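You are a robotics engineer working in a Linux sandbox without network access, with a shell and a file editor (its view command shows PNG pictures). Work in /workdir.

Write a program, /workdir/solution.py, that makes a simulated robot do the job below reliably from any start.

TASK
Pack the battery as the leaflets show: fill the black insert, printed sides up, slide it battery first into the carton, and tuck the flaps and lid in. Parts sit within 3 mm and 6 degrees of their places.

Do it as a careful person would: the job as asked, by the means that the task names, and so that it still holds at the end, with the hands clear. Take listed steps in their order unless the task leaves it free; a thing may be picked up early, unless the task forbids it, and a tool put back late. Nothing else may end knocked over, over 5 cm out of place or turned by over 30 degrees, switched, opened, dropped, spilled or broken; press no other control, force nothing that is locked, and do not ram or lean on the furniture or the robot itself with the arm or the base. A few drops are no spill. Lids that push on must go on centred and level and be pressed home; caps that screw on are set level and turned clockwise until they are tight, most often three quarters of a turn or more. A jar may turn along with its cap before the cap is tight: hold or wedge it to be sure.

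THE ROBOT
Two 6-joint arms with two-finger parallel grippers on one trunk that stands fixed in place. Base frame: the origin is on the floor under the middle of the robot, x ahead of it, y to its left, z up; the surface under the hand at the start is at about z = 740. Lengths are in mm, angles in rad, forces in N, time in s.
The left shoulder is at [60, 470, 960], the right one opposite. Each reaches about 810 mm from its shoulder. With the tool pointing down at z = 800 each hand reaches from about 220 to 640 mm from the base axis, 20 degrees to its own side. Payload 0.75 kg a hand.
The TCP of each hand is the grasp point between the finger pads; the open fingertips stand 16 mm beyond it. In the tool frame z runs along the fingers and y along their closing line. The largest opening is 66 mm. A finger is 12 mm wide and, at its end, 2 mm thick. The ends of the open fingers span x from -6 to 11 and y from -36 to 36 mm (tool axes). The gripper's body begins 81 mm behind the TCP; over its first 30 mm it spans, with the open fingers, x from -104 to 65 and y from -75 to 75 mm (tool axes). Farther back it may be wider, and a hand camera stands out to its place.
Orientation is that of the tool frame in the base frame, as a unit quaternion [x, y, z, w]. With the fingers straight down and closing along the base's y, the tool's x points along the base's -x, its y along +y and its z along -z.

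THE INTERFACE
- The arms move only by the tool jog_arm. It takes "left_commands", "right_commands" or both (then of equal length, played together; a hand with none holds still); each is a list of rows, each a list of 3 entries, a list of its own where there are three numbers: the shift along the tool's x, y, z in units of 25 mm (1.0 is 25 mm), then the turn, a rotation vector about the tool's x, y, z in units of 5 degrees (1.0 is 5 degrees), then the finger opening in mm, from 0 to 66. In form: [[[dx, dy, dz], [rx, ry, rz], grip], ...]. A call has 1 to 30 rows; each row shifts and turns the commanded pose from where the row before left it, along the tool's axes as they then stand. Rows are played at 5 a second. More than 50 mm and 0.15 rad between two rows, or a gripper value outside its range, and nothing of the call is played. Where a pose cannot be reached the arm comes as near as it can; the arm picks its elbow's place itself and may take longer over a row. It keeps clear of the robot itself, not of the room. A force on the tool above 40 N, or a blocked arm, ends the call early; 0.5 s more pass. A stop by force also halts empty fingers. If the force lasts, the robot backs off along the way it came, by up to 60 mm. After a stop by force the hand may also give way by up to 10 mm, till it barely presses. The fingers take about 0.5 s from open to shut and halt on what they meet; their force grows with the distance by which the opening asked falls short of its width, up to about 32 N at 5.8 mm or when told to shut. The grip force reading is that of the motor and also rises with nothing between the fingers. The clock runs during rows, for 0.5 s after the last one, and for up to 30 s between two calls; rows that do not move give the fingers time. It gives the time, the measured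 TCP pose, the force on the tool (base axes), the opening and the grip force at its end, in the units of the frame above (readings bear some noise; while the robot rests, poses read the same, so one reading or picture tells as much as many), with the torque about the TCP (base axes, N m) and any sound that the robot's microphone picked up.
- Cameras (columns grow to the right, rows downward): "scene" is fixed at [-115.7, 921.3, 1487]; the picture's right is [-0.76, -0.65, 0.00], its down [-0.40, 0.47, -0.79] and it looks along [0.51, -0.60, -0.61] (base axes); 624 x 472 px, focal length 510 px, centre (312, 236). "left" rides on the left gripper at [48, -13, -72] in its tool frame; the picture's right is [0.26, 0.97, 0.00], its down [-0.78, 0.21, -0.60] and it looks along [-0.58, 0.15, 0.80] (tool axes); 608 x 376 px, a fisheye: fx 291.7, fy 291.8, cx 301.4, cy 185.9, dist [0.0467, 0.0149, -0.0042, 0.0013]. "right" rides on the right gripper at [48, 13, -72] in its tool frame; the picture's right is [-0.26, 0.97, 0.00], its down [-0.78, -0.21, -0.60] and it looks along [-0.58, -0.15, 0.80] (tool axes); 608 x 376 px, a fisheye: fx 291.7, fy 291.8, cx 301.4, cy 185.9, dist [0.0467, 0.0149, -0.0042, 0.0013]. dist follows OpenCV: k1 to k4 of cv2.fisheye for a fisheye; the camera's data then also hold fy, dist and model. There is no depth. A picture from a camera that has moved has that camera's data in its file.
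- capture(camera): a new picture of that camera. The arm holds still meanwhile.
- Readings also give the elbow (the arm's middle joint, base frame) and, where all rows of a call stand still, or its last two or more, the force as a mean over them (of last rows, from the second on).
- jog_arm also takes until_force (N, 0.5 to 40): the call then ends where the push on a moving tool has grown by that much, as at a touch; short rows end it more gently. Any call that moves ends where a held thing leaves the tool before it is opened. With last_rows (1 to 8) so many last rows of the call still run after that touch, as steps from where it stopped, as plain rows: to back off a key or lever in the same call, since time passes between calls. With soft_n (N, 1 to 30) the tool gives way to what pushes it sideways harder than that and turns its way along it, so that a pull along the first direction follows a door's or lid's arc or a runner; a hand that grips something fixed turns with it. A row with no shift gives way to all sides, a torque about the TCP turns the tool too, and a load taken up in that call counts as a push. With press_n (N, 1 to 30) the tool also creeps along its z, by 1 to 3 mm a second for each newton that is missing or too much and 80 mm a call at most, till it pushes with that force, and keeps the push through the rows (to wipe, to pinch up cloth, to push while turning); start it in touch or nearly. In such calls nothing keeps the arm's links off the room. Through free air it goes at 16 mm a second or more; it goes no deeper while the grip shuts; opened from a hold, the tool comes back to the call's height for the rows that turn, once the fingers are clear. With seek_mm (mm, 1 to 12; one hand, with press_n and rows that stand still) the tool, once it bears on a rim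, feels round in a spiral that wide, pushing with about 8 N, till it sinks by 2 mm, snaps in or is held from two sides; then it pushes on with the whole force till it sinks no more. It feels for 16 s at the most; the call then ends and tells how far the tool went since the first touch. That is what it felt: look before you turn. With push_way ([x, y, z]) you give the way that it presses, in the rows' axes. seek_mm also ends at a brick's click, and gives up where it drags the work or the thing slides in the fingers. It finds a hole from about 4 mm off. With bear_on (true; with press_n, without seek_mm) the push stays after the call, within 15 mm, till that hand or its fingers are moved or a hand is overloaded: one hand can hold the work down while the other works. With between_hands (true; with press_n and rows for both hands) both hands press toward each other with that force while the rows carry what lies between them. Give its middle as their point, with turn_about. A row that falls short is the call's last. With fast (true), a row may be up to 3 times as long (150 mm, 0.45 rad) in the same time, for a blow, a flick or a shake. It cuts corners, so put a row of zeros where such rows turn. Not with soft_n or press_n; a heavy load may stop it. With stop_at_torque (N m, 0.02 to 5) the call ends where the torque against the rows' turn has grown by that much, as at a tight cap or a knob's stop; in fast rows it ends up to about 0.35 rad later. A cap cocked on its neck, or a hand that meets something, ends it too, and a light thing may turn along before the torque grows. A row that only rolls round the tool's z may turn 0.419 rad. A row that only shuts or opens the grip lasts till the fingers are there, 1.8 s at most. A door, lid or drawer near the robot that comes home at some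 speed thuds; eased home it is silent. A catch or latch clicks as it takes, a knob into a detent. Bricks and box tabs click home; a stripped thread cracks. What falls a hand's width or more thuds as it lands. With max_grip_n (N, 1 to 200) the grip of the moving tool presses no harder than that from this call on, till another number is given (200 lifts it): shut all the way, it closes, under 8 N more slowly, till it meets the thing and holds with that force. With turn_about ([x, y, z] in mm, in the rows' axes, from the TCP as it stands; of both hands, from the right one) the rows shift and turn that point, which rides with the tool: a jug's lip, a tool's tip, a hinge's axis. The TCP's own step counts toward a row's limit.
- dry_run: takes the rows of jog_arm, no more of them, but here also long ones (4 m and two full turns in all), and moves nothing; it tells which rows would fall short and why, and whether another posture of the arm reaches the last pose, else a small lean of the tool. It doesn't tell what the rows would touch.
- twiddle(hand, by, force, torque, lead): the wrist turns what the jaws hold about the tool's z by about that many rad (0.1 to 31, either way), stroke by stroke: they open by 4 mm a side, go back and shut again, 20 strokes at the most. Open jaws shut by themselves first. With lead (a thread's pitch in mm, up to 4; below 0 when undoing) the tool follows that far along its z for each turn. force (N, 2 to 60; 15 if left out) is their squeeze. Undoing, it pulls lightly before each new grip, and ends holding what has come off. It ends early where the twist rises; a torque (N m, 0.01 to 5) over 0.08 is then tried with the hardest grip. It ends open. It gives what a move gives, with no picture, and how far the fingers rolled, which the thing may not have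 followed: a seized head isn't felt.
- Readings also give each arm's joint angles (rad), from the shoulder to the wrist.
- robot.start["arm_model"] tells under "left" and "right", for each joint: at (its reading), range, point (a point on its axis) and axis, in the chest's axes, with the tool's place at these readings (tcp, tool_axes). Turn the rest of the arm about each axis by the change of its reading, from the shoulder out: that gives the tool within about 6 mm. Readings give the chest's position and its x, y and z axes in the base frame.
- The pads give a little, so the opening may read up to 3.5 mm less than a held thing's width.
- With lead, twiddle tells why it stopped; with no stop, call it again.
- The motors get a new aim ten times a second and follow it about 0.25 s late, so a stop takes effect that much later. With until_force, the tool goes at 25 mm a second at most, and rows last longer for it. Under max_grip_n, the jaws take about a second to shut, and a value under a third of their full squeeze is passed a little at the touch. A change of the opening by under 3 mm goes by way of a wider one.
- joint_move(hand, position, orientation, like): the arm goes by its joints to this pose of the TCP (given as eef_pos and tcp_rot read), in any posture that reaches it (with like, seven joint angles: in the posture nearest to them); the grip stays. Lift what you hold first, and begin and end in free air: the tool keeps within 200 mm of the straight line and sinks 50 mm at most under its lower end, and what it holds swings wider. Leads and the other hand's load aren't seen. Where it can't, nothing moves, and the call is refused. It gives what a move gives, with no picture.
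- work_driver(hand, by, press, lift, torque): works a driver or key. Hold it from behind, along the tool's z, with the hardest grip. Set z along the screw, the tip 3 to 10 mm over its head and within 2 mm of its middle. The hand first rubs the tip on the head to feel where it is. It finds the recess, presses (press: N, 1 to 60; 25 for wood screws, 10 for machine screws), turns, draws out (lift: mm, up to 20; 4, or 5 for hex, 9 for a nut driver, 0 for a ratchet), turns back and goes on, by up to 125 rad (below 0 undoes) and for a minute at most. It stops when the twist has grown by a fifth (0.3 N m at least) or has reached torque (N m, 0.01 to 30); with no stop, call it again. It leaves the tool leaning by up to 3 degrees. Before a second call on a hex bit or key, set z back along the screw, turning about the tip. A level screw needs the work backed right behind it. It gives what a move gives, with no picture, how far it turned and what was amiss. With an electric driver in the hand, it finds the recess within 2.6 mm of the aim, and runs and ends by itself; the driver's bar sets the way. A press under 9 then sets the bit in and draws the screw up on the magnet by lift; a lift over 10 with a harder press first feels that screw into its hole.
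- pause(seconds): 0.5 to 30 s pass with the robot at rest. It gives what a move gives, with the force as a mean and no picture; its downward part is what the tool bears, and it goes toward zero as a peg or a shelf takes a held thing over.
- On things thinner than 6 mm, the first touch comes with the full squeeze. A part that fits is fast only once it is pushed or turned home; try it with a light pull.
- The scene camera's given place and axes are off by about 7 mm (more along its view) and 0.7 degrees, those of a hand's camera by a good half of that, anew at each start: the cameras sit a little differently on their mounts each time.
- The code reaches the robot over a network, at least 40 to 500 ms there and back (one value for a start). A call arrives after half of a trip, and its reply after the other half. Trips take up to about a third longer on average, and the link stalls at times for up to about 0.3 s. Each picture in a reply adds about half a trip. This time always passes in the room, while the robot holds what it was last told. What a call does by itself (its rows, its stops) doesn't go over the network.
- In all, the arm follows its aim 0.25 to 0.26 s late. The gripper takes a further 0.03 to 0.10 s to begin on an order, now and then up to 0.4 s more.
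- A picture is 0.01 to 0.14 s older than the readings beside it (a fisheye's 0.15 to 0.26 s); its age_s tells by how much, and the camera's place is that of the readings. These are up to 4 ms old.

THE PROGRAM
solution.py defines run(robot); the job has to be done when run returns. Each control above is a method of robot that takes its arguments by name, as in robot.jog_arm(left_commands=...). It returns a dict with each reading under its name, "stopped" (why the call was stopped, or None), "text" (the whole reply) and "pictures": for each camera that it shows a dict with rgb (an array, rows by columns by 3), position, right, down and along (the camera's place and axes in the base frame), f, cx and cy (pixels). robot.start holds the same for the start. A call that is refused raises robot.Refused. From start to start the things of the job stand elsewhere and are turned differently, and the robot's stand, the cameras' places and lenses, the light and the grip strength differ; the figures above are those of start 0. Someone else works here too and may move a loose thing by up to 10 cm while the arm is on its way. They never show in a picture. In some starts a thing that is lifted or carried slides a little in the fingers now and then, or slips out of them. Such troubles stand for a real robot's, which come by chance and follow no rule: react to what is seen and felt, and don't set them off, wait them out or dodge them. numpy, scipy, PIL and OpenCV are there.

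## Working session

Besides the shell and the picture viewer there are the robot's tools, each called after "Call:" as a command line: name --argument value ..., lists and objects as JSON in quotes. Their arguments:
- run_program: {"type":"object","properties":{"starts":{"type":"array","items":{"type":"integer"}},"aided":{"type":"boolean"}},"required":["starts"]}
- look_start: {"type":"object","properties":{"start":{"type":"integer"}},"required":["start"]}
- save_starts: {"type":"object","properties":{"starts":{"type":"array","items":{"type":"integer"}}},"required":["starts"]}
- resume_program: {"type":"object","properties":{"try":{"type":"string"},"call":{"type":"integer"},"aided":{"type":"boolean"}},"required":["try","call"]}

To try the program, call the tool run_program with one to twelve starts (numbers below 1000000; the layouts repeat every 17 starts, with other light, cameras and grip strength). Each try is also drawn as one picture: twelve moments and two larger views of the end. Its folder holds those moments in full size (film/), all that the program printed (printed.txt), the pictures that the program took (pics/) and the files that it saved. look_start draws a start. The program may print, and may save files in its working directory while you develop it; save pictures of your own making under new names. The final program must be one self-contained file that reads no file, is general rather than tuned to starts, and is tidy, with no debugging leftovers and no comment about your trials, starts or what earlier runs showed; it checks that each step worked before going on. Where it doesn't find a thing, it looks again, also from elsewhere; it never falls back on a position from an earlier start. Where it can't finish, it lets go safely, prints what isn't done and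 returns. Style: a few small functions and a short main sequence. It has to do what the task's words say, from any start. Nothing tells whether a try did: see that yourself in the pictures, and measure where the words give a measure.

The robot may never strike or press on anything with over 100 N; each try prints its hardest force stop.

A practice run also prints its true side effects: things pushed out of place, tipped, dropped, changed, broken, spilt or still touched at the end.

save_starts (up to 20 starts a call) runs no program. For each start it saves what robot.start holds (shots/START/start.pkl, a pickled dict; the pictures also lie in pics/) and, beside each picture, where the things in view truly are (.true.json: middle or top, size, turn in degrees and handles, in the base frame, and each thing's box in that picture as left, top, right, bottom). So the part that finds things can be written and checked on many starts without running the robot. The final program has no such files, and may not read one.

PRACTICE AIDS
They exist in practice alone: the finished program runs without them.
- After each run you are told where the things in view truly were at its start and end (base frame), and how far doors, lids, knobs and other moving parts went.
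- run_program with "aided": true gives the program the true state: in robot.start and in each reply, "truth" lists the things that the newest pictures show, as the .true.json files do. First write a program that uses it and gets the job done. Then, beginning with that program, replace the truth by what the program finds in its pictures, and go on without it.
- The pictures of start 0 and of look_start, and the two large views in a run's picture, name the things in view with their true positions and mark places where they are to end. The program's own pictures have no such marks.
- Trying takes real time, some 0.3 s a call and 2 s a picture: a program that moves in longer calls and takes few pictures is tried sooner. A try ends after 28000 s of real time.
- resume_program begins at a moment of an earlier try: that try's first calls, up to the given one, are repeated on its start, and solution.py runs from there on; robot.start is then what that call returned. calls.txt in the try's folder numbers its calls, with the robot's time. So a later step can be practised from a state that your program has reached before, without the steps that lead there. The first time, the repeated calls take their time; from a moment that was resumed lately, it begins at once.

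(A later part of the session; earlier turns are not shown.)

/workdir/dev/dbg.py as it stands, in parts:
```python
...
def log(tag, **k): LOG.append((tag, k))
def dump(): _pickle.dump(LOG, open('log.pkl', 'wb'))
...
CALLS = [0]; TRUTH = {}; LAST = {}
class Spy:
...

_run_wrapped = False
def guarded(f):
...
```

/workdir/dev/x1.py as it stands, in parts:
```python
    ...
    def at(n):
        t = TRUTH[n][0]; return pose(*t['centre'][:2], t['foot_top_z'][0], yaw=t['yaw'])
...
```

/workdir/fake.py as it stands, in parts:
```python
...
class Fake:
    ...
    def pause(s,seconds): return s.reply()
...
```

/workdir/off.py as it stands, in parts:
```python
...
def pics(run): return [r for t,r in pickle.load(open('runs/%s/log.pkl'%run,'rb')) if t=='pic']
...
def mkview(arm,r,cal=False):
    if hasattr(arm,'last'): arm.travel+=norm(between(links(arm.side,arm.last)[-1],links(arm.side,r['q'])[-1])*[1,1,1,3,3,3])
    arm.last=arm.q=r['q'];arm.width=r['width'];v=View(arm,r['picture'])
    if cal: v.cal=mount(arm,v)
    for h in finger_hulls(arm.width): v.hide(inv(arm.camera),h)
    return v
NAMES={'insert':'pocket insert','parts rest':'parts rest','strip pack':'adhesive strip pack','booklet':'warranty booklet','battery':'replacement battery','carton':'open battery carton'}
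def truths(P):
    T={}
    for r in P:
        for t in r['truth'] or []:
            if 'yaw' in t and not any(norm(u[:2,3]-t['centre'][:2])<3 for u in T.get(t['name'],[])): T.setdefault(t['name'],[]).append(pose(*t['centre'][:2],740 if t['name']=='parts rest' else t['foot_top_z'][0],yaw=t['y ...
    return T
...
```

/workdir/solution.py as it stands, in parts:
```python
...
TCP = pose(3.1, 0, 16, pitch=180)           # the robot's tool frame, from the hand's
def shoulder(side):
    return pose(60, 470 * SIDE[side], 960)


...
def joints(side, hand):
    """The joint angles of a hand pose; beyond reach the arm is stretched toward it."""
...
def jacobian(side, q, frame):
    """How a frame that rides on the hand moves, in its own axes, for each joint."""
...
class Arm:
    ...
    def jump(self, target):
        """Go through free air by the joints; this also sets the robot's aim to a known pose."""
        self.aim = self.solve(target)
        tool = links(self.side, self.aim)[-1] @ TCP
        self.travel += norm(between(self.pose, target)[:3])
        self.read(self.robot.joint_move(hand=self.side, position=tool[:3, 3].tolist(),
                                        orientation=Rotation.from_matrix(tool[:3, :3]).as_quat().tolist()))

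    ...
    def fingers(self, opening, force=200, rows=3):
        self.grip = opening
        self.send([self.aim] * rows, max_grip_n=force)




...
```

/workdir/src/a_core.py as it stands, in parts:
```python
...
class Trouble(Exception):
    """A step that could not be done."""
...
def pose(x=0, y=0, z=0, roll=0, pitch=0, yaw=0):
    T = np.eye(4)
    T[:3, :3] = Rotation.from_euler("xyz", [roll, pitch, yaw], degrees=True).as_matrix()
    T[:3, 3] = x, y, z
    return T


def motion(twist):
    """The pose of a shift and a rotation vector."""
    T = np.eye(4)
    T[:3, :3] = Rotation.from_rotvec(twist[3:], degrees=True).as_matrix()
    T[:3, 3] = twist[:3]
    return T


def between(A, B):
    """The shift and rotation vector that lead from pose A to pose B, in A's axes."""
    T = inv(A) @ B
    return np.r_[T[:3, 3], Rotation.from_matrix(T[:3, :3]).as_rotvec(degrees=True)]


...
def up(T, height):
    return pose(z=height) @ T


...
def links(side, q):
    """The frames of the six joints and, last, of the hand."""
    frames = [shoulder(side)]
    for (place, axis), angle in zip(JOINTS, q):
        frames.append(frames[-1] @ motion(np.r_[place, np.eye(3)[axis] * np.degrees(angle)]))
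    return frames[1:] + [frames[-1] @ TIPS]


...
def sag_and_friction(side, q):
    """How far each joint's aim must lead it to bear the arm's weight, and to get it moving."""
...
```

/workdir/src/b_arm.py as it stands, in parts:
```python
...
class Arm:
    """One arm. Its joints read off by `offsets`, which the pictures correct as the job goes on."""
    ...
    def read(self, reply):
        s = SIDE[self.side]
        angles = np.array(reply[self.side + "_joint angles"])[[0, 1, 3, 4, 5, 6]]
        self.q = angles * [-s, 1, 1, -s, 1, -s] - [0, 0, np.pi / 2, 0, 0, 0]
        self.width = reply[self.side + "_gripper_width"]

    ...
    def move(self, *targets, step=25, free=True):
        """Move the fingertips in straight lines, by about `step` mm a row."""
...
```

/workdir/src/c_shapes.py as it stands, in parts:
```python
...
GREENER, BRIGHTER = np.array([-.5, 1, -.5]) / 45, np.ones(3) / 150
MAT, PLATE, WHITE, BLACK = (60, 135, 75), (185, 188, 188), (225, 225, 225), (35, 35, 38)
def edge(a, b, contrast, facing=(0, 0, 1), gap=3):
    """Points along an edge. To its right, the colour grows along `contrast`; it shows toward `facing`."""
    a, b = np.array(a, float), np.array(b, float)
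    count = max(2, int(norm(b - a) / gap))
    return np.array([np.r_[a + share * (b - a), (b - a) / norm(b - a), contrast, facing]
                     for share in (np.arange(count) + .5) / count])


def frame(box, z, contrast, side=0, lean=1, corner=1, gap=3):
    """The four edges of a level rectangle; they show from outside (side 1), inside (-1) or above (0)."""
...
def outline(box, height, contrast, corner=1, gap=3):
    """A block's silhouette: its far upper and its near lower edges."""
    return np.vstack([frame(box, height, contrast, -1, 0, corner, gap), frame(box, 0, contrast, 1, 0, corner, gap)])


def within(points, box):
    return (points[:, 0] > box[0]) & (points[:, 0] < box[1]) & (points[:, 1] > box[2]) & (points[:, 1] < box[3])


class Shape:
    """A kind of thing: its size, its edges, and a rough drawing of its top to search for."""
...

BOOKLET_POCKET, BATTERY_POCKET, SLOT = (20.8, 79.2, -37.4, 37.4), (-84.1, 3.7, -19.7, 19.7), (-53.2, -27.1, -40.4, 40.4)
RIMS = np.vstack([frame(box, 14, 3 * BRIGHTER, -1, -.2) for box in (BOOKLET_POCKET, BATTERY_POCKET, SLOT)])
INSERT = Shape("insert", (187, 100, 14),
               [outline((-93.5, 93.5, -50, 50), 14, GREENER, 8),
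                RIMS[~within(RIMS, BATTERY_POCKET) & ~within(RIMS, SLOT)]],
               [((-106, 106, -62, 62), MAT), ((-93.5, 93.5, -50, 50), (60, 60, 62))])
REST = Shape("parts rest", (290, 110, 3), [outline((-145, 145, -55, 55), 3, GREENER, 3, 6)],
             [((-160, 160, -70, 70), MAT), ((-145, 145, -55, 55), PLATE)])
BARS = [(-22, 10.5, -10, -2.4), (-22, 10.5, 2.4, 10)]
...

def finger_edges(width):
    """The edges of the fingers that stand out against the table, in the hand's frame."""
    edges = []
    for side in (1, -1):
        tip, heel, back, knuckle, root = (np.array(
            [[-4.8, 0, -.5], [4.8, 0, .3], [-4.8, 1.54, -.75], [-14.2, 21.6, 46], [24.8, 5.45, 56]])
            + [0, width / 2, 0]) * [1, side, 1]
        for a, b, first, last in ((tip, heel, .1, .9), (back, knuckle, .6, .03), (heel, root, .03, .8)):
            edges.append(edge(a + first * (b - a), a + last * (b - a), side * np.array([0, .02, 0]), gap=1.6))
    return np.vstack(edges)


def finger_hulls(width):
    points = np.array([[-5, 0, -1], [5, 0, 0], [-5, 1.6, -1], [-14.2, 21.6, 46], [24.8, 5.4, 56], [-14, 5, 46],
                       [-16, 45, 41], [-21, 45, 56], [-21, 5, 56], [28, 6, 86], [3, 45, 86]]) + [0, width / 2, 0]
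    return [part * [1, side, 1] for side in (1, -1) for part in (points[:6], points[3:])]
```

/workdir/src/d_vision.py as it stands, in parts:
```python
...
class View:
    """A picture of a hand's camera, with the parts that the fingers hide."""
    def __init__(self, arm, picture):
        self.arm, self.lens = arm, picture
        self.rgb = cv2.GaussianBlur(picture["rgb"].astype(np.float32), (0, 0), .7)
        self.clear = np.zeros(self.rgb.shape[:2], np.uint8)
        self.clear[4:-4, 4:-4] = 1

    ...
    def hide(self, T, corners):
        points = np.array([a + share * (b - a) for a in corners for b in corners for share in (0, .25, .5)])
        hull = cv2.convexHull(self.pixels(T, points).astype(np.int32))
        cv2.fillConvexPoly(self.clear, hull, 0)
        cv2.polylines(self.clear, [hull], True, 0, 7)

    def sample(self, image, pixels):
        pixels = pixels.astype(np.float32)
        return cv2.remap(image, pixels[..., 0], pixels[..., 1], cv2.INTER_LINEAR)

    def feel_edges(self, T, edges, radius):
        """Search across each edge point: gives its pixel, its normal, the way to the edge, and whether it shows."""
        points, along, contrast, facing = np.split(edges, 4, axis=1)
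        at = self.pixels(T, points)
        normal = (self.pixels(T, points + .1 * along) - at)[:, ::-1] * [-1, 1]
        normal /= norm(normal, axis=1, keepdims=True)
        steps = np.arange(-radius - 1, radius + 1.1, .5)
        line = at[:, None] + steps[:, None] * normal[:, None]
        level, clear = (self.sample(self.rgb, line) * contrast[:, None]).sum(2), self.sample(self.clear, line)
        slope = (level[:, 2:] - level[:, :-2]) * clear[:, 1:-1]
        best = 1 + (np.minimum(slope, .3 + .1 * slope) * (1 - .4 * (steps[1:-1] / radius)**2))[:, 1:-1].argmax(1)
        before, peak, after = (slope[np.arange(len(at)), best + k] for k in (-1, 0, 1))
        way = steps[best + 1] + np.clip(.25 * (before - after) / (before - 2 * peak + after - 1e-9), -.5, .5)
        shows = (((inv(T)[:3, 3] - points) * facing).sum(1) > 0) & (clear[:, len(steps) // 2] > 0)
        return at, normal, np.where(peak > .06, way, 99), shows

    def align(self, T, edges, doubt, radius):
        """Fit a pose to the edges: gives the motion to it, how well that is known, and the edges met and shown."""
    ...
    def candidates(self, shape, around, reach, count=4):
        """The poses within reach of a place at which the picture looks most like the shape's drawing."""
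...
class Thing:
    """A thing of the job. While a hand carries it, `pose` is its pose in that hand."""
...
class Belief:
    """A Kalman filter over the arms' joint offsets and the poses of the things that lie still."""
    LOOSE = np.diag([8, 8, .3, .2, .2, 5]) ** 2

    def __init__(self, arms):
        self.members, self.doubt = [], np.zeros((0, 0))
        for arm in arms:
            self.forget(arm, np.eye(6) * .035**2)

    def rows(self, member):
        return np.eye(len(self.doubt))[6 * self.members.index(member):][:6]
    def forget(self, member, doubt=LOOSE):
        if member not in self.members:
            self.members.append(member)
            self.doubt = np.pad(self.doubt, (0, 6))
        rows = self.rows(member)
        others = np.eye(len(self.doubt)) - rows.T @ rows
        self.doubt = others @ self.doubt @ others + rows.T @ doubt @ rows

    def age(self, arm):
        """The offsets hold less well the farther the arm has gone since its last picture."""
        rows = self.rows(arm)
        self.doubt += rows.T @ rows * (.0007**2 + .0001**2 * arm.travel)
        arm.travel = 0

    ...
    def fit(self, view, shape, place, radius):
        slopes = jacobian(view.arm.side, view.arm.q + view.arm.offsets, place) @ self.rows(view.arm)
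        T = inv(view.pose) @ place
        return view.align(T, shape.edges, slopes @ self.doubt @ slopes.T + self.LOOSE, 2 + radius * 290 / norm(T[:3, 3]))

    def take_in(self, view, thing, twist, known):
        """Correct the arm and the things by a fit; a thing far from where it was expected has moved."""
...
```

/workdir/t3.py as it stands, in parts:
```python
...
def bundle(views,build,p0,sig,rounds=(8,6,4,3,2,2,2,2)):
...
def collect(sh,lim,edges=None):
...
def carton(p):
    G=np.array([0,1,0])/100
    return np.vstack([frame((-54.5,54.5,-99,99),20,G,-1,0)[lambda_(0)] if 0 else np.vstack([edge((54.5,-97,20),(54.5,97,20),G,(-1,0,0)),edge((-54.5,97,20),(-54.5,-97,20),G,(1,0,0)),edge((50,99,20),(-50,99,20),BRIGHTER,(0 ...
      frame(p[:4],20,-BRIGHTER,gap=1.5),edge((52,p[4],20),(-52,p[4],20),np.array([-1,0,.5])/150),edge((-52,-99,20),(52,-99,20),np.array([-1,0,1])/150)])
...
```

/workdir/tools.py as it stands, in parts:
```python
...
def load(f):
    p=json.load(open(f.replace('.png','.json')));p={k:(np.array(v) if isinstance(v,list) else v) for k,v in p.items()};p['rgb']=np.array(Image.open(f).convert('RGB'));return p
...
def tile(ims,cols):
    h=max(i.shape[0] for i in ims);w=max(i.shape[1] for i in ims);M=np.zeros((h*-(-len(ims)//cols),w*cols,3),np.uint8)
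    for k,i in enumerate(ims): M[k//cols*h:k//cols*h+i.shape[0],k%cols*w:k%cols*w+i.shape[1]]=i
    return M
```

View /workdir/v/a.png

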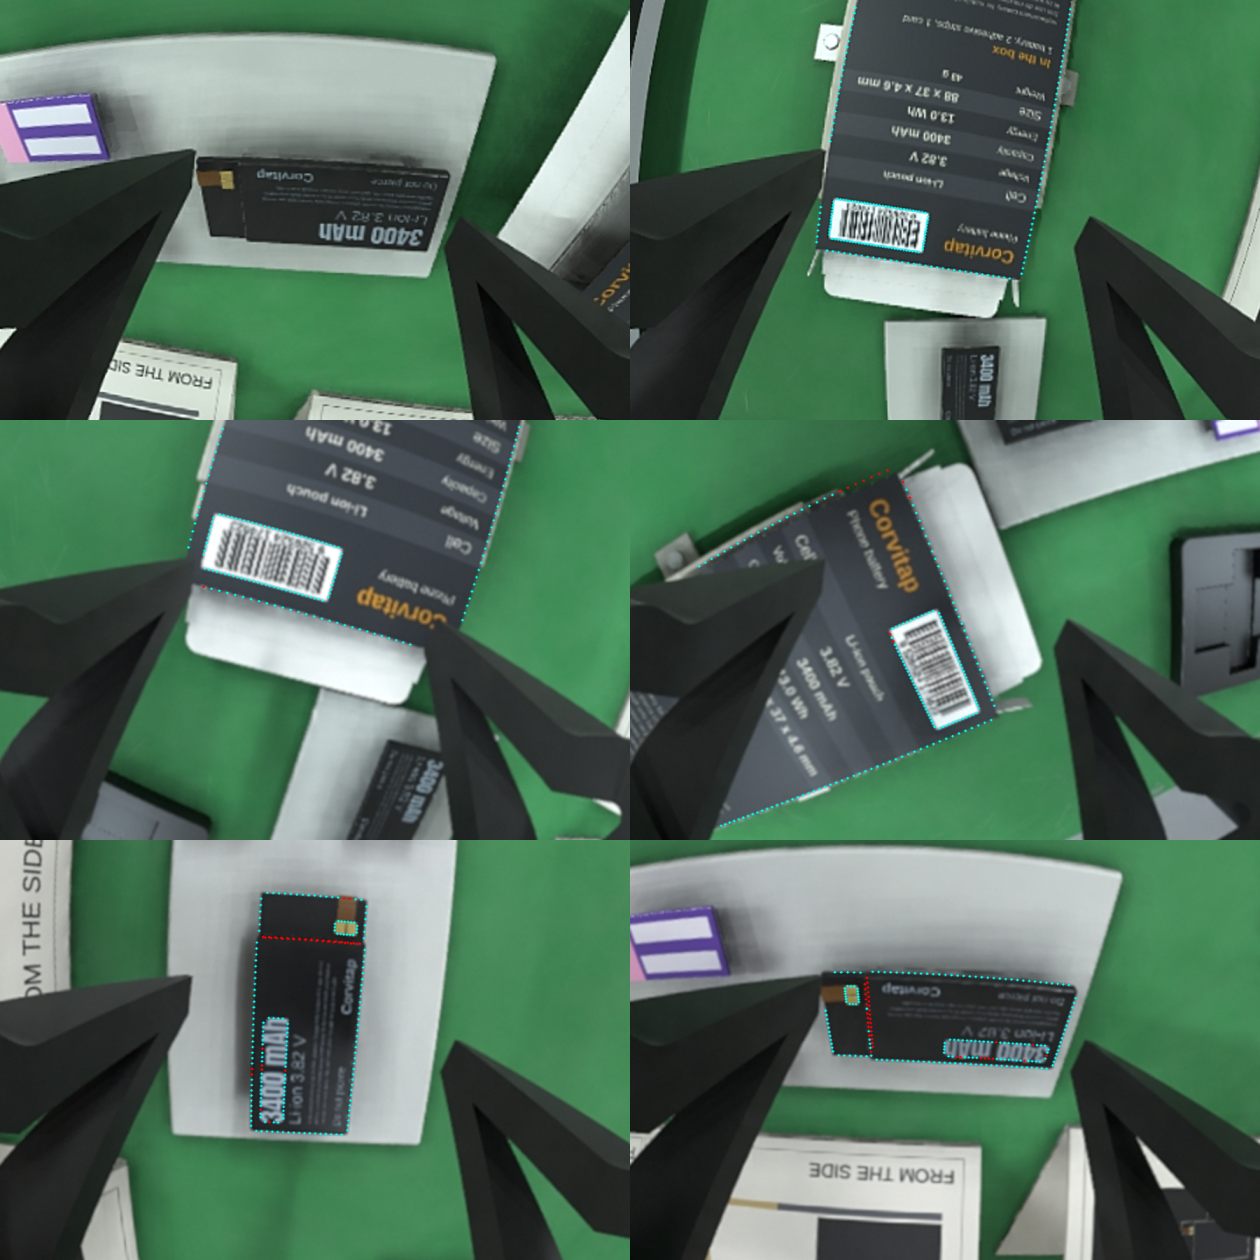

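```bash
cd /workdir; python3 - <<'E'
s=open('src/c_shapes.py').read()
a=s.index('BARS = ');b=s.index('def finger_edges')
s=s[:a]+'''BARS = [(-22, 10.8, -10.1, -2.5), (-22, 10.8, 2.5, 10.1)]
STRIP = Shape("strip pack", (48, 26, 2),
              [outline((-24, 24, -13, 13), 2, GREENER, gap=2), edge((12.6, -12, 2), (12.6, 12, 2), BRIGHTER / 2, gap=2)]
              + [frame(bar, 2, -BRIGHTER / 2, gap=2) for bar in BARS],
              [((-24, 24, -13, 13), (90, 50, 160)), ((12.6, 24, -13, 13), (225, 165, 205))] + [(bar, WHITE) for bar in BARS])
TITLE = (-19, 18.5, 22.8, 31)
BOOKLET = Shape("booklet", (56, 72, 3), [frame((-28, 28, -36, 36), 3, -2 * BRIGHTER, gap=2), frame(TITLE, 3, BRIGHTER, gap=2)],
                [((-28, 28, -36, 36), WHITE), (TITLE, (100, 100, 100)), ((-23.5, 20, -28, 19), (190, 190, 190))])
RATING, CONTACTS = (-39.1, 0, 6.4, 14.8), (30.5, 34.8, -15.1, -7.6)
CELL, BOARD = outline((-43, 45, -18.4, 18.4), 4.6, BRIGHTER, gap=2), outline((0, 43, -17.9, 17.9), 3.5, BRIGHTER, gap=2)
BATTERY = Shape("battery", (86, 37, 4.6),
                [CELL[CELL[:, 0] < 27], BOARD[BOARD[:, 0] > 29], frame(RATING, 4.6, -BRIGHTER, gap=1.5),
                 frame(CONTACTS, 4, -BRIGHTER, corner=.5, gap=1)],
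                [((-49, 49, -24, 24), PLATE), ((-43, 43, -18.5, 18.5), BLACK), (RATING, (110, 130, 150)),
                 ((30.5, 43, -15, -7.5), (150, 110, 60))])
BARCODE, BAND, TOP = (0, 48.3, 72, 92.4), (-54.5, 54.5, -99, -85.2), frame((-54.5, 54.5, -99, 99), 20, [0, .01, 0], -1, 0, 3)
CARTON = Shape("carton", (109, 198, 20),
               [TOP[TOP[:, 1] > -83], frame(BARCODE, 20, -BRIGHTER, gap=1.5), frame(BAND, 20, [-.007, 0, .007], corner=8)],
               [((-70, 70, -115, 140), MAT), ((-54.5, 54.5, -99, 99), (65, 68, 75)), ((-52, 52, 102, 128), WHITE),
                (BAND, (200, 130, 45)), (BARCODE, (170, 170, 170))])


'''+s[b:]
s=s.replace('(290, 110, 3), [outline((-145, 145, -55, 55), 3,','(290, 110, 4), [outline((-145, 145, -55, 55), 4,')
open('src/c_shapes.py','w').write(s)
E
cat > t4.py <<'E'
from off import *
from scipy.optimize import least_squares
SH=[INSERT,REST,STRIP,BOOKLET,BATTERY,CARTON]
runs=('009_start0','009_start16','009_start5');OBS=[];TH=[];D0=[];MT=[]
for ri,run in enumerate(runs):
    P=pics(run);TR=truths(P);arm=Arm(Rb,'left');B=Belief([arm]);ins=Thing(INSERT,TR['pocket insert'][0]);B.forget(ins,np.diag([.5,.5,.1,.05,.05,.3])**2)
    for k,r in enumerate(P[:5]): mkview(arm,r,True)
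    for k,r in list(enumerate(P))[5:10]+list(enumerate(P))[:10]:
        v=mkview(arm,r);arm.travel=0;B.age(arm);f=B.fit(v,INSERT,ins.pose,12)
        if f[2]>80 and f[2]>.7*f[3]: B.take_in(v,ins,*f[:2])
    D0.append(arm.offsets)
    for si,sh in enumerate(SH):
        for T in TR[NAMES[sh.name]]:
            TH.append((ri,si,T))
            for k,r in enumerate(P):
                v=mkview(arm,r);C=inv(v.pose)@T
                if norm(C[:3,3])>380 or C[2,3]<0: continue
                tw,kn,met,shown=v.align(C,sh.edges,np.diag([10,10,3,1,1,3])**2,24)
                C=C@motion(tw);tw,kn,met,shown=v.align(C,sh.edges,np.diag([10,10,10,5,5,5])**2,3)
                if met>60 and met>.8*shown: OBS.append((ri,k,len(TH)-1,r['q'],arm.camera,C@motion(tw),kn))
pickle.dump((OBS,TH,D0),open('v/obs.pkl','wb'));print(len(OBS))
E
python3 t4.py; cat > t5.py <<'E'
from off import *
OBS,TH,D0=pickle.load(open('v/obs.pkl','rb'));PK=sorted({o[:2] for o in OBS});nr=3
def solve(flex,cam,jit=.0006):
    sig=np.r_[np.full(6*nr,.05),np.tile([30,30,5],len(TH)),np.tile([.02,1],6),np.full(6*len(PK),jit),np.full(6,flex),np.tile([cam*2,cam*2,cam*2,cam*.3,cam*.3,cam*.3],nr)]
    sig[6*nr+3*len(TH)+1]=.01;x=np.zeros(len(sig));x[:6*nr]=np.ravel(D0);i1=6*nr;i2=i1+3*len(TH);i3=i2+12;i4=i3+6*len(PK);i5=i4+6
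    for it in range(5):
        H=np.diag(1/sig**2);g=-x/sig**2;chi=[]
        for ri,k,ti,q,camera,C,kn in OBS:
            si=TH[ti][1];pk=PK.index((ri,k));idx=np.r_[6*ri:6*ri+6,i1+3*ti:i1+3*ti+3,i2+2*si:i2+2*si+2,i3+6*pk:i3+6*pk+6,i4:i4+6,i5+6*ri:i5+6*ri+6];sag=sag_and_friction('left',q)[0]
            def f(y):
                Cs=C.copy();Cs[:3,3]*=1+y[9];Q=q+y[:6]+y[11:17]-y[17:23]*sag
                return between(Cs,inv(links('left',Q)[-1]@motion(y[23:29])@camera)@TH[ti][2]@pose(y[6],y[7],y[10],yaw=y[8]))
            y=x[idx];r=f(y);J=np.array([(f(y+e*1e-5)-r)/1e-5 for e in np.eye(len(y))]).T;W=inv(inv(kn+1e-4*np.eye(6))+np.diag([.1,.1,.15,.08,.08,.05])**2);c=r@W@r;chi.append((si,c));W=W/(1+c/15)
            H[np.ix_(idx,idx)]+=J.T@W@J;g[idx]-=J.T@W@r
        x+=np.linalg.solve(H,g)
    chi=np.array(chi);print('flex',flex,'cam',cam,'chi',[np.median(chi[chi[:,0]==s,1]).round(1) for s in range(6)].__repr__().replace('np.float64',''),'jit',x[i3:i4].reshape(-1,6).std(0)*1000)
    print(' scale%',x[i2:i3:2]*100,'dz',x[i2+1:i3:2],'flex',x[i4:i5],'\n cam',x[i5:].reshape(-1,6).tolist() if 0 else x[i5:].reshape(-1,6),'\n',np.degrees(x[:i1]).reshape(-1,6));return x
solve(1e-5,1e-4,.001);solve(1,1e-4,.001);solve(1,1,.001)
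E
python3 t5.py
```

```text
278
flex 1e-05 cam 0.0001 chi [(7.8), (1.9), (1.9), (3.3), (7.0), (4.1)] jit [0.65 0.8  0.76 0.64 0.62 0.44]
 scale% [-0.43  0.16 -0.89  0.29 -2.08 -0.34] dz [-0.    1.34  0.28 -0.38  0.38  0.75] flex [ 0.  0.  0. -0. -0.  0.] 
 cam [[ 0.  0. -0. -0. -0.  0.]
 [-0.  0. -0. -0.  0.  0.]
 [-0.  0.  0.  0. -0.  0.]] 
 [[-0.08  0.11 -0.1  -0.01 -1.13  3.59]
 [-0.98  0.05  0.12  3.05 -0.21  2.26]
 [ 1.18 -0.31  0.41 -4.2  -1.66  1.06]]
flex 1 cam 0.0001 chi [(7.9), (1.8), (1.9), (3.3), (6.8), (3.7)] jit [0.64 0.79 0.75 0.63 0.61 0.43]
 scale% [-0.4   0.16 -0.89  0.26 -2.07 -0.29] dz [ 0.    1.4   0.34 -0.33  0.48  0.91] flex [ 0.    0.14  0.12 -0.17 -0.25  0.  ] 
 cam [[ 0.  0. -0. -0. -0.  0.]
 [-0.  0. -0. -0.  0.  0.]
 [ 0.  0.  0.  0. -0.  0.]] 
 [[-0.08 -0.05 -0.15  0.01 -1.12  3.6 ]
 [-0.98 -0.12  0.07  3.07 -0.21  2.27]
 [ 1.17 -0.48  0.36 -4.18 -1.66  1.06]]
flex 1 cam 1 chi [(7.4), (1.5), (1.7), (4.5), (7.0), (3.3)] jit [0.62 0.7  0.67 0.59 0.53 0.43]
 scale% [-0.45  0.14 -0.9   0.24 -2.05 -0.29] dz [-0.    1.31  0.25 -0.42  0.32  0.68] flex [ 0.    0.13  0.09 -0.19 -0.17  0.  ] 
 cam [[ 0.22  0.22 -0.88 -0.03 -0.06 -0.04]
 [-0.22  0.18  0.07 -0.1   0.01 -0.02]
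 [-0.16  0.22  0.05  0.05 -0.2  -0.01]] 
 [[-0.06 -0.14 -0.13  0.   -1.06  3.61]
 [-0.98 -0.07  0.07  3.08 -0.19  2.25]
 [ 1.2  -0.41  0.34 -4.26 -1.66  1.13]]
```

```bash
cd /workdir; cp src/d_vision.py /tmp/d_vision.bak; python3 - <<'E'
s=open('src/d_vision.py').read()
s=s.replace('''        self.rgb = cv2.GaussianBlur(picture["rgb"].astype(np.float32), (0, 0), .7)
''','''        self.rgb = cv2.GaussianBlur(picture["rgb"].astype(np.float32), (0, 0), .7)
        self.light = cv2.GaussianBlur(picture["rgb"].astype(np.float32) ** 2.2, (0, 0), .7)
''')
a=s.index('        steps = np.arange(-radius - 1');b=s.index('        shows = (((')
s=s[:a]+'''        steps = np.arange(-radius - 1, radius + 1.1, .5)
        line = at[:, None] + steps[:, None] * normal[:, None]
        clear = self.sample(self.clear, line)
        slope, fine = (np.gradient((self.sample(image, line) * contrast[:, None]).sum(2), .5, axis=1) * clear
                       for image in (self.rgb, self.light))
        best = (np.minimum(slope, .3 + .1 * slope) * (1 - .4 * (steps / radius)**2)).argmax(1)
        way, peak = steps[best], slope[np.arange(len(at)), best]
        for _ in range(3):
            weight = fine.clip(0)**2 * np.exp(-(steps - way[:, None])**2 / 3) + 1e-9
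            way = weight @ steps / weight.sum(1)
'''+s[b:]
open('src/d_vision.py','w').write(s)
E
sed -i 's/^solve(1e-5.*/solve(1e-5,1e-4,.001);solve(1,1,.001)/' t5.py; python3 t4.py; python3 t5.py
```

```text
267
flex 1e-05 cam 0.0001 chi [(8.2), (65.3), (3.5), (5.3), (4.4), (3.0)] jit [0.72 0.7  0.74 0.71 0.64 0.46]
 scale% [ 0.08  0.15 -1.16  0.07 -1.47 -0.08] dz [ 0.   -0.09  0.96  0.22  0.75  0.89] flex [ 0.  0. -0. -0. -0.  0.] 
 cam [[ 0.  0. -0. -0. -0.  0.]
 [-0.  0. -0. -0.  0.  0.]
 [-0.  0. -0. -0. -0.  0.]] 
 [[-0.07  0.14 -0.16 -0.03 -1.06  3.62]
 [-1.    0.06  0.11  3.05 -0.22  2.22]
 [ 1.15 -0.24  0.38 -4.2  -1.73  1.01]]
flex 1 cam 1 chi [(6.4), (63.0), (3.3), (6.0), (4.4), (2.3)] jit [0.63 0.63 0.69 0.64 0.55 0.42]
 scale% [ 0.05  0.12 -1.2   0.01 -1.45 -0.08] dz [ 0.   -0.09  0.98  0.25  0.71  0.86] flex [ 0.    0.09  0.11 -0.43 -0.3   0.  ] 
 cam [[ 0.18  0.36 -0.58 -0.03 -0.09 -0.04]
 [-0.27  0.37  0.03 -0.12 -0.01 -0.02]
 [ 0.09  0.26 -0.71  0.03 -0.18 -0.01]] 
 [[-0.04 -0.02 -0.21 -0.04 -1.03  3.67]
 [-1.   -0.02  0.05  3.07 -0.23  2.24]
 [ 1.18 -0.4   0.32 -4.23 -1.69  1.09]]
```

```bash
cd /workdir; sed -i 's/(290, 110, 4), \[outline((-145, 145, -55, 55), 4, GREENER, 3, 6)\]/(290, 110, 4), [frame((-145, 145, -55, 55), 4, -BRIGHTER, corner=3, gap=6)]/' src/c_shapes.py; python3 - <<'E'
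from t3 import *
def battery(p):
    CELL,BOARD=outline((-43,45,-p[0],p[0]),4.6,BRIGHTER,gap=2),outline((0,43,-p[10],p[10]),p[11],BRIGHTER,gap=2)
    return np.vstack([CELL[CELL[:,0]<27],BOARD[BOARD[:,0]>29],frame(p[1:5],p[5],-BRIGHTER,gap=1,corner=.5),frame(p[6:10],4.6,-BRIGHTER,gap=1.5)])
bundle(collect(BATTERY,220),battery,[18.4,30.5,34.8,-15.1,-7.6,4,-39.1,0,6.4,14.8,17.9,3.5],[1]*12,(3,2,2,2))
bundle(collect(STRIP,200),strip,[-22,10.5,2.4,10,12,24],[1]*6,(3,2,2,2))
bundle(collect(BOOKLET,220),booklet,[-19.3,19.3,22.6,31,36],[1]*5,(3,2,2,2))
p0=[0,48.3,72,92.4,-85.2];bundle(collect(CARTON,260,carton(p0)),carton,p0,[3]*5,(3,2,2,2))
def ins(p):
    R=np.vstack([frame(b,14,3*BRIGHTER,-1,-.2) for b in((p[0],p[1],-p[2],p[2]),(p[3],p[4],-p[5],p[5]),(p[6],p[7],-p[8],p[8]))]);k=~within(RIMS,BATTERY_POCKET)&~within(RIMS,SLOT)
    return np.vstack([frame((-93.5,93.5,-p[9],p[9]),14,GREENER,-1,0,8),frame((-p[10],p[10],-p[11],p[11]),p[12],GREENER,1,0,8),R[k]])
bundle(collect(INSERT,260),ins,[20.8,79.2,37.4,-84.1,3.7,19.7,-53.2,-27.1,40.4,50.1,93.6,50.1,0],[1]*13,(3,2,2,2))
E
```

```text
[ 18.43  30.43  34.47 -14.87  -7.79   4.35 -38.89  -0.17   6.43  14.61  18.     3.34] 
+- [0.02 0.05 0.05 0.05 0.05 0.09 0.07 0.06 0.03 0.03 0.03 0.13] 
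 [0.83 0.98 0.77 0.89 0.93 0.89 0.92 0.87 0.93 0.9  0.93 0.9  0.83 0.97 0.84 0.92 0.91]
[-21.53  10.81   2.61   9.94  12.8   24.09] 
+- [0.05 0.04 0.01 0.01 0.03 0.04] 
 [0.89 0.95 0.88 0.93 1.   1.   0.96 0.95 1.   1.   0.97 0.96 0.96 0.95 0.95 1.   1.   1.   0.93 0.96 1.   1.   0.97 0.93 0.93 0.91 1.   1.   1.   0.97 0.96 1.   1.   0.92 0.97]
[-19.16  18.6   22.81  31.31  36.1 ] 
+- [0.06 0.08 0.04 0.03 0.03] 
 [1.   0.98 1.   0.98 1.   0.98 0.99 0.98 1.   0.99 1.   1.  ]
[  0.04  48.04  71.97  92.16 -85.17] 
+- [0.04 0.03 0.03 0.02 0.04] 
 [1.   0.95 0.98 1.   1.   1.   1.   0.98 0.9  0.98 0.99 0.98 1.   1.   0.87 0.98 0.9  1.   0.94 0.96 0.98 0.88 1.   0.99 0.98 0.94]
[ 20.42  79.27  37.71 -84.33   4.23  20.14 -53.59 -26.65  40.82  50.1   92.98  48.96  -2.48] 
+- [0.13 0.04 0.04 0.04 0.11 0.04 0.05 0.15 0.04 0.03 0.17 0.08 0.35] 
 [0.82 0.96 0.94 1.   1.   0.98 0.97 0.91 0.88 0.98 0.85 0.97 0.97 1.   0.99 1.   0.94 0.99 0.98 1.   1.   0.91 0.92 0.96 0.87 0.76 1.   0.97]
```

```bash
cd /workdir; python3 - <<'E'
s=open('src/c_shapes.py').read()
s=s.replace("(20.8, 79.2, -37.4, 37.4), (-84.1, 3.7, -19.7, 19.7), (-53.2, -27.1, -40.4, 40.4)","(20.6, 79.4, -37.7, 37.7), (-84.4, 4, -20.1, 20.1), (-53.6, -26.8, -40.8, 40.8)")
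s=s.replace("[(-22, 10.8, -10.1, -2.5), (-22, 10.8, 2.5, 10.1)]","[(-21.3, 10.7, -9.9, -2.6), (-21.3, 10.7, 2.6, 9.9)]").replace("outline((-24, 24, -13, 13), 2","outline((-23.8, 23.8, -12.9, 12.9), 2").replace("12.6","12.7")
s=s.replace("(-19, 18.5, 22.8, 31)","(-19.1, 18.6, 22.8, 31.3)").replace("(-39.1, 0, 6.4, 14.8), (30.5, 34.8, -15.1, -7.6)","(-38.4, -.2, 6.3, 14.4), (30, 34, -14.7, -7.7)")
s=s.replace("outline((-43, 45, -18.4, 18.4), 4.6","outline((-42.5, 45, -18.2, 18.2), 4.6").replace("outline((0, 43, -17.9, 17.9), 3.5","outline((0, 42.5, -17.8, 17.8), 3.4").replace("frame(CONTACTS, 4,","frame(CONTACTS, 4.3,")
s=s.replace("(0, 48.3, 72, 92.4)","(0, 48, 72, 92.2)")
open('src/c_shapes.py','w').write(s)
s=open('src/d_vision.py').read()
s=s.replace("LOOSE = np.diag([8, 8, .3, .2, .2, 5]) ** 2","LOOSE = np.diag([15, 15, .5, .15, .15, 8]) ** 2")
open('src/d_vision.py','w').write(s)
E
cat > src/e_cell.py <<'E'
# ---------------------------------------------------------------- finding things

TABLE, PEDESTALS, FIXTURE = 740, 760.5, 770.5       # the heights at which things lie


class Cell:
    """The two arms and what is known of the things around them."""

    def __init__(self, robot):
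        self.robot = robot
        self.left, self.right = Arm(robot, "left"), Arm(robot, "right")
        self.belief = Belief([self.left, self.right])

    def look(self, arm):
        """Take a picture; open, empty fingers in it also tell where the camera sits on the hand."""
        view = View(arm, self.robot.capture(camera=arm.side)["pictures"][arm.side])
        unsure = arm.camera_doubt[2, 2] ** .5
        if arm.load is None and arm.width > 30 and unsure > .12:
            twist, known, met, shown = view.align(inv(arm.camera), finger_edges(arm.width), arm.camera_doubt, 2 + 6 * unsure)
            if met > .7 * shown:
                arm.camera, arm.camera_doubt = inv(motion(twist)) @ arm.camera, inv(inv(arm.camera_doubt) + known)
        for hull in finger_hulls(arm.width):
            view.hide(inv(arm.camera), hull)
        self.belief.age(arm)
        return view

    def track(self, view, thing, radius=5):
        """Correct a thing's pose from a picture; tells whether the thing shows near where it was."""
        twist, known, met, shown = self.belief.fit(view, thing.shape, thing.pose, radius)
        if met < 45 or met < .7 * shown:
            return False
        self.belief.take_in(view, thing, twist, known)
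        return True

    def detect(self, view, shape, around, reach):
        """The poses, best first, at which a shape shows within reach of a place."""
        found = []
        for place in view.candidates(shape, around, reach):
            twist, _, met, shown = self.belief.fit(view, shape, place, max(shape.size) / 14)
            if met > .75 * shown and met > .35 * len(shape.edges):
                found.append((met * met / shown, place @ motion(twist * [1, 1, 0, 0, 0, 1])))
        return [place for _, place in sorted(found, key=lambda entry: -entry[0])]

    def adopt(self, view, thing, place):
        thing.pose = place
        self.belief.forget(thing)
        for radius in (12, 4):
            self.track(view, thing, radius)
        return thing

    def survey(self):
        """Look over the table until the carton, the insert and the parts rest are found."""
        found = {}
        for x, y in ((390, 430), (480, 220), (320, 200), (300, -30), (450, 0), (300, 400), (470, 480), (380, 110)):
            self.left.move(pose(x, y, 960, pitch=32, yaw=90))
            view = self.look(self.left)
            for shape, level in ((CARTON, FIXTURE), (INSERT, TABLE), (REST, TABLE)):
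                if shape in found:
                    self.track(view, found[shape], 10)
                    continue
                for place in self.detect(view, shape, pose(x, y, level), 260)[:1]:
                    found[shape] = self.adopt(view, Thing(shape, place), place)
            if len(found) == 3:
                return found[CARTON], found[INSERT], found[REST]
        raise Trouble("the carton, the insert or the parts rest was not found")


E
cat >> off.py <<'E'
exec(open('src/e_cell.py').read())
class Replay(Rb):
    def capture(s,camera): return {'pictures':{camera:s.r['picture']}}
def relook(cell,r):
    arm=getattr(cell,r['side']);cell.robot.r=r
    if hasattr(arm,'last'): arm.travel+=norm(between(links(arm.side,arm.last)[-1],links(arm.side,r['q'])[-1])*[1,1,1,3,3,3])
    arm.last=arm.q=r['q'];arm.width=r['width'];return cell.look(arm)
E
cat > t6.py <<'E'
from off import *
for run in('009_start0','009_start16','009_start5'):
    P=pics(run);TR=truths(P);c=Cell(Replay());found={};parts=[];inn={}
    _t=c.belief.take_in
    def t(view,thing,tw,kn): inn.setdefault(thing.shape.name,[]).append(tw);_t(view,thing,tw,kn)
    c.belief.take_in=t
    for k,r in enumerate(P[:-3]):
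        v=relook(c,r)
        for sh,lv in((CARTON,FIXTURE),(INSERT,TABLE),(REST,TABLE)):
            if sh in found:
                if k<5 or sh.name==r['what']: c.track(v,found[sh],10)
            else:
                for p in c.detect(v,sh,pose(*v.pose[:2,3],lv),260)[:1]: found[sh]=c.adopt(v,Thing(sh,p),p);print(k,sh.name,end='; ')
        if REST in found and k<5:
            for sh in(STRIP,BOOKLET,BATTERY):
                for p in c.detect(v,sh,up(found[REST].pose,20.5),150):
                    if all(norm(p[:2,3]-t.pose[:2,3])>20 for t in parts): parts.append(c.adopt(v,Thing(sh,p),p));print(k,sh.name,end='; ')
        if r['what']=='part':
            for th in parts:
                if norm((inv(v.pose)@th.pose)[:3,3])<200: c.track(v,th)
        if k in(4,9): print('\n',k,np.degrees(c.left.offsets),np.degrees(np.sqrt(np.diag(c.belief.doubt)[:6])))
    print(np.degrees(c.left.offsets))
    for th in list(found.values())+parts: print('  ',th.shape.name,between(min(TR[NAMES[th.shape.name]],key=lambda T:norm(T-th.pose)),th.pose),'innov',np.sqrt(np.mean(np.array(inn[th.shape.name][2:])**2,0)))
E
python3 t6.py
```

```text
0 carton; 1 parts rest; 1 strip pack; 1 strip pack; 1 booklet; 1 battery; 3 insert; 
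 4 [-0.58 -0.16  0.31 -0.33 -0.91  3.96] [0.53 0.23 0.37 0.2  0.18 0.22]

 9 [-0.5  -0.02 -0.05  0.02 -0.93  3.55] [0.53 0.17 0.25 0.16 0.18 0.22]
[-0.52 -0.04  0.12 -0.07 -1.16  3.52]
   carton [-3.09  2.91  0.88 -0.   -0.05 -0.91] innov [0.6  0.5  0.48 0.14 0.05 0.11]
   parts rest [  2.17  -0.82  -0.13   0.01  -0.05 179.09] innov [5.23 2.19 1.79 0.27 0.15 0.13]
   insert [-1.15 -1.7   0.39 -0.03 -0.1  -0.32] innov [0.81 2.24 0.42 0.07 0.07 0.08]
   strip pack [ 2.86  0.02  0.48  0.01  0.01 -0.94] innov [0.78 0.71 0.4  0.05 0.03 0.23]
   strip pack [ 2.23 -0.48  0.68  0.01  0.   -1.07] innov [0.78 0.71 0.4  0.05 0.03 0.23]
   booklet [ 3.43 -1.31 -0.27  0.04 -0.01 -0.82] innov [0.35 0.07 0.45 0.04 0.02 0.09]
   battery [ 2.3   1.37  0.79 -0.04 -0.07 -1.05] innov [0.48 0.43 0.26 0.06 0.02 0.19]
0 carton; 1 parts rest; 1 strip pack; 1 strip pack; 1 booklet; 1 battery; 3 insert; 
 4 [ 0.05 -0.64  1.26  3.18 -1.28  2.05] [0.34 0.25 0.42 0.2  0.21 0.24]

 9 [-0.03 -0.12  0.42  3.29 -0.4   2.01] [0.34 0.18 0.27 0.16 0.19 0.23]
[ 0.22 -0.28  0.37  2.86 -0.32  2.24]
   carton [ 2.28 -7.76  0.95  0.26 -0.08  1.15] innov [0.66 0.36 0.91 0.13 0.11 0.16]
   parts rest [  -9.91    4.5    -0.31   -0.04   -0.02 -178.66] innov [8.17 2.96 1.76 0.31 0.08 0.19]
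   insert [-4.05  6.78  0.22  0.02  0.13  1.  ] innov [2.52 0.89 0.5  0.07 0.23 0.11]
   strip pack [-10.91   4.55   0.69  -0.01   0.01   1.2 ] innov [1.11 0.81 0.42 0.04 0.03 0.22]
   strip pack [-9.3   4.75  0.85 -0.02  0.04  1.26] innov [1.11 0.81 0.42 0.04 0.03 0.22]
   booklet [-9.66  6.44 -0.02 -0.    0.    1.35] innov [0.22 0.2  0.16 0.13 0.02 0.19]
   battery [-10.09   3.62   0.47  -0.02   0.01   1.31] innov [0.46 0.25 0.42 0.07 0.08 0.07]
0 carton; 1 insert; 1 parts rest; 1 strip pack; 1 strip pack; 1 booklet; 1 battery; 
 4 [-0.84 -0.12  0.38 -3.87 -1.5   0.89] [0.4  0.17 0.28 0.16 0.17 0.19]

 9 [-0.7  -0.26  0.4  -3.87 -1.59  0.85] [0.4  0.13 0.2  0.15 0.18 0.2 ]
[-0.62 -0.29  0.37 -4.3  -1.6   0.8 ]
   carton [-1.73 15.64  0.49 -0.01 -0.09 -1.94] innov [2.4  1.79 1.11 0.13 0.12 0.21]
   insert [14.06 -6.02  0.42 -0.06 -0.11 -2.19] innov [1.   0.94 1.18 0.08 0.12 0.22]
   parts rest [ 17.79  -7.97  -0.62  -0.11   0.   177.99] innov [1.25 0.08 0.86 0.07 0.01 0.02]
   strip pack [18.38 -8.15  0.29 -0.    0.   -2.09] innov [0.58 0.65 0.62 0.07 0.04 0.18]
   strip pack [17.12 -8.08  0.7  -0.03 -0.03 -2.11] innov [0.58 0.65 0.62 0.07 0.04 0.18]
   booklet [ 17.96 -11.     0.01   0.    -0.01  -1.94] innov [0.53 0.21 0.86 0.06 0.07 0.14]
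   battery [17.93 -4.85  0.09 -0.03 -0.08 -2.09] innov [0.27 0.43 0.39 0.07 0.04 0.17]
```

```bash
cd /workdir; python3 - <<'E'
s=open('src/d_vision.py').read()
s=s.replace('''            self.forget(arm, np.eye(6) * .035**2)
''','''            usual = shoulder(arm.side) @ pose(420, 0, -150)
            shift = jacobian(arm.side, joints(arm.side, usual), usual @ TCP)[:3]
            self.forget(arm, inv(np.eye(6) / .05**2 + shift.T @ shift / 5**2))
''')
s=s.replace('''    def __init__(self, arms):
        self.members''','''    def __init__(self, arms):
        """At first the hands may be turned by some degrees from their readings, but shifted by little."""
        self.members''')
open('src/d_vision.py','w').write(s)
s=open('dev/dbg.py').read()
s=s[:s.index('_run_wrapped')]+'''
import base64 as _b64, zlib as _zl, io as _io
RESUME = None
class _P(_pickle.Pickler):
    def persistent_id(s, o):
        if isinstance(o, Spy): return 'robot'
        if isinstance(o, Shape): return 'S' + o.name
        if isinstance(o, type) and o.__name__ in ('Cell', 'Arm', 'Thing', 'Belief', 'Job'): return 'C' + o.__name__
def checkpoint(tag, *state):
    f = _io.BytesIO(); _P(f).dump(state); log('check', name=tag, call=CALLS[0], blob=_b64.b64encode(_zl.compress(f.getvalue())).decode()); print('checkpoint', tag, CALLS[0])
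def restore(robot):
    class U(_pickle.Unpickler):
        def persistent_load(s, i):
            return robot if i == 'robot' else globals()[i[1:]] if i[0] == 'C' else [v for v in globals().values() if isinstance(v, Shape) and v.name == i[1:]][0]
    CALLS[0] = RESUME[0]
    return U(_io.BytesIO(_zl.decompress(_b64.b64decode(RESUME[1])))).load()
def guarded(f):
    def run(robot):
        try: f(Spy(robot))
        finally: dump()
    return run
_look = Cell.look
def _l(self, arm, *a, **k):
    v = _look(self, arm, *a, **k)
    log('pic', what=TAG[0], side=arm.side, picture=v.lens, q=arm.q, width=arm.width, truth=LAST['r'].get('truth'), call=CALLS[0], offsets=arm.offsets, camera=arm.camera, hand=arm.pose)
    return v
Cell.look = _l; TAG = ['']
def angles():
    T = LAST['r'].get('truth') or []
    f = lambda n: ' '.join('%.0f' % t['now'] for t in sorted([t for t in T if t['name'] == n], key=lambda t: t['pivot'][0]))
    return 'flaps %s lid %s tongue %s' % (f('dust flap'), f('carton lid'), f('tuck tongue'))
'''
open('dev/dbg.py','w').write(s)
E
cat > build.py <<'E'
# build.py main.py [run checkpoint]  -> solution.py with hooks;  build.py final -> clean program
import sys,glob,pickle
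s=''.join(open(f).read() for f in sorted(glob.glob('src/*.py')))
if sys.argv[1]!='final':
    s+=open('dev/dbg.py').read()
    if len(sys.argv)>2:
        c=[r for t,r in pickle.load(open('runs/%s/log.pkl'%sys.argv[2],'rb')) if t=='check' and r['name']==sys.argv[3]][-1]
        s+='RESUME = (%d, "%s")\n'%(c['call'],c['blob']);print('resume at call',c['call'])
    s+=open('dev/'+sys.argv[1]).read()
open('solution.py','w').write(s.rstrip()+'\n');compile(s,'solution.py','exec')
E
cat > dev/x2.py <<'E'
@guarded
def run(robot):
    if RESUME: c, carton = restore(robot)
    else:
        c = Cell(robot); c.right.jump(pose(330, -430, 990)); c.left.jump(pose(390, 430, 960, pitch=32, yaw=90))
        carton, insert, rest = c.survey()
        for T in (pose(0, 40, 110, pitch=25, yaw=90), pose(-10, 10, 90, pitch=10), pose(0, 0, 90, pitch=30, yaw=-90), pose(0, -15, 45, pitch=25, yaw=-90)):
            c.left.move(carton.pose @ pose(0, 99, 0, yaw=180) @ T); print(c.track(c.look(c.left), carton), end=' ')
        print(np.degrees(c.left.offsets), carton.pose[:3, 3]); checkpoint('carton', c, carton)
    L = c.left; M = carton.pose @ pose(0, 99, 0, yaw=180)
    def say(t, T=np.eye(4)): print(t, (inv(M) @ L.pose @ inv(T))[:3, 3], angles(), LAST['r'].get('left_wrist_force'))
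    H = pose(pitch=20, yaw=-90) @ pose(4.8, 0, 0)
    L.fingers(0)
    for s, hold in ((1, 0), (-1, 8)):
        L.move(M @ pose(s * 68, -9, 35) @ H); print(c.track(c.look(L), carton)); M = carton.pose @ pose(0, 99, 0, yaw=180)
        for x, y, z in ((68, -9, 8), (58, -9, 8), (50, -8, 8), (44, -5, 8), (43, 0, 8), (43, 2, 8)):
            L.move(M @ pose(s * x, y, z) @ H, step=5, free=x > 60); say('flap', H)
        c.look(L); say('held', H)
        if hold: robot.pause(seconds=hold)
        L.move(M @ pose(s * 38, -20, 10) @ H, step=5); say('off', H)
        L.move(M @ pose(s * 10, -20, 45) @ H); c.look(L); say('off', H); robot.pause(seconds=10); say('later', H)
    L.fingers(40); H = pose(roll=45) @ pose(0, 20, 0)
    L.move(M @ pose(0, -42, 35) @ H); print(c.track(c.look(L), carton)); M = carton.pose @ pose(0, 99, 0, yaw=180)
    checkpoint('flaps', c, carton)
    for y, z in ((-42, -8), (-26, -7), (-25, 0), (-23, 7), (-19, 13), (-14, 17), (-9, 18), (-4, 16)):
        L.move(M @ pose(0, y, z) @ H, step=4, free=y < -40); say('lid', H)
        if y in (-42, -19, -4): c.look(L)
    L.move(M @ pose(0, -30, 16) @ H, step=4); say('off', H); c.look(L); robot.pause(seconds=10); say('later', H)
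E
python3 build.py x2.py
```

```text
(no output)
```

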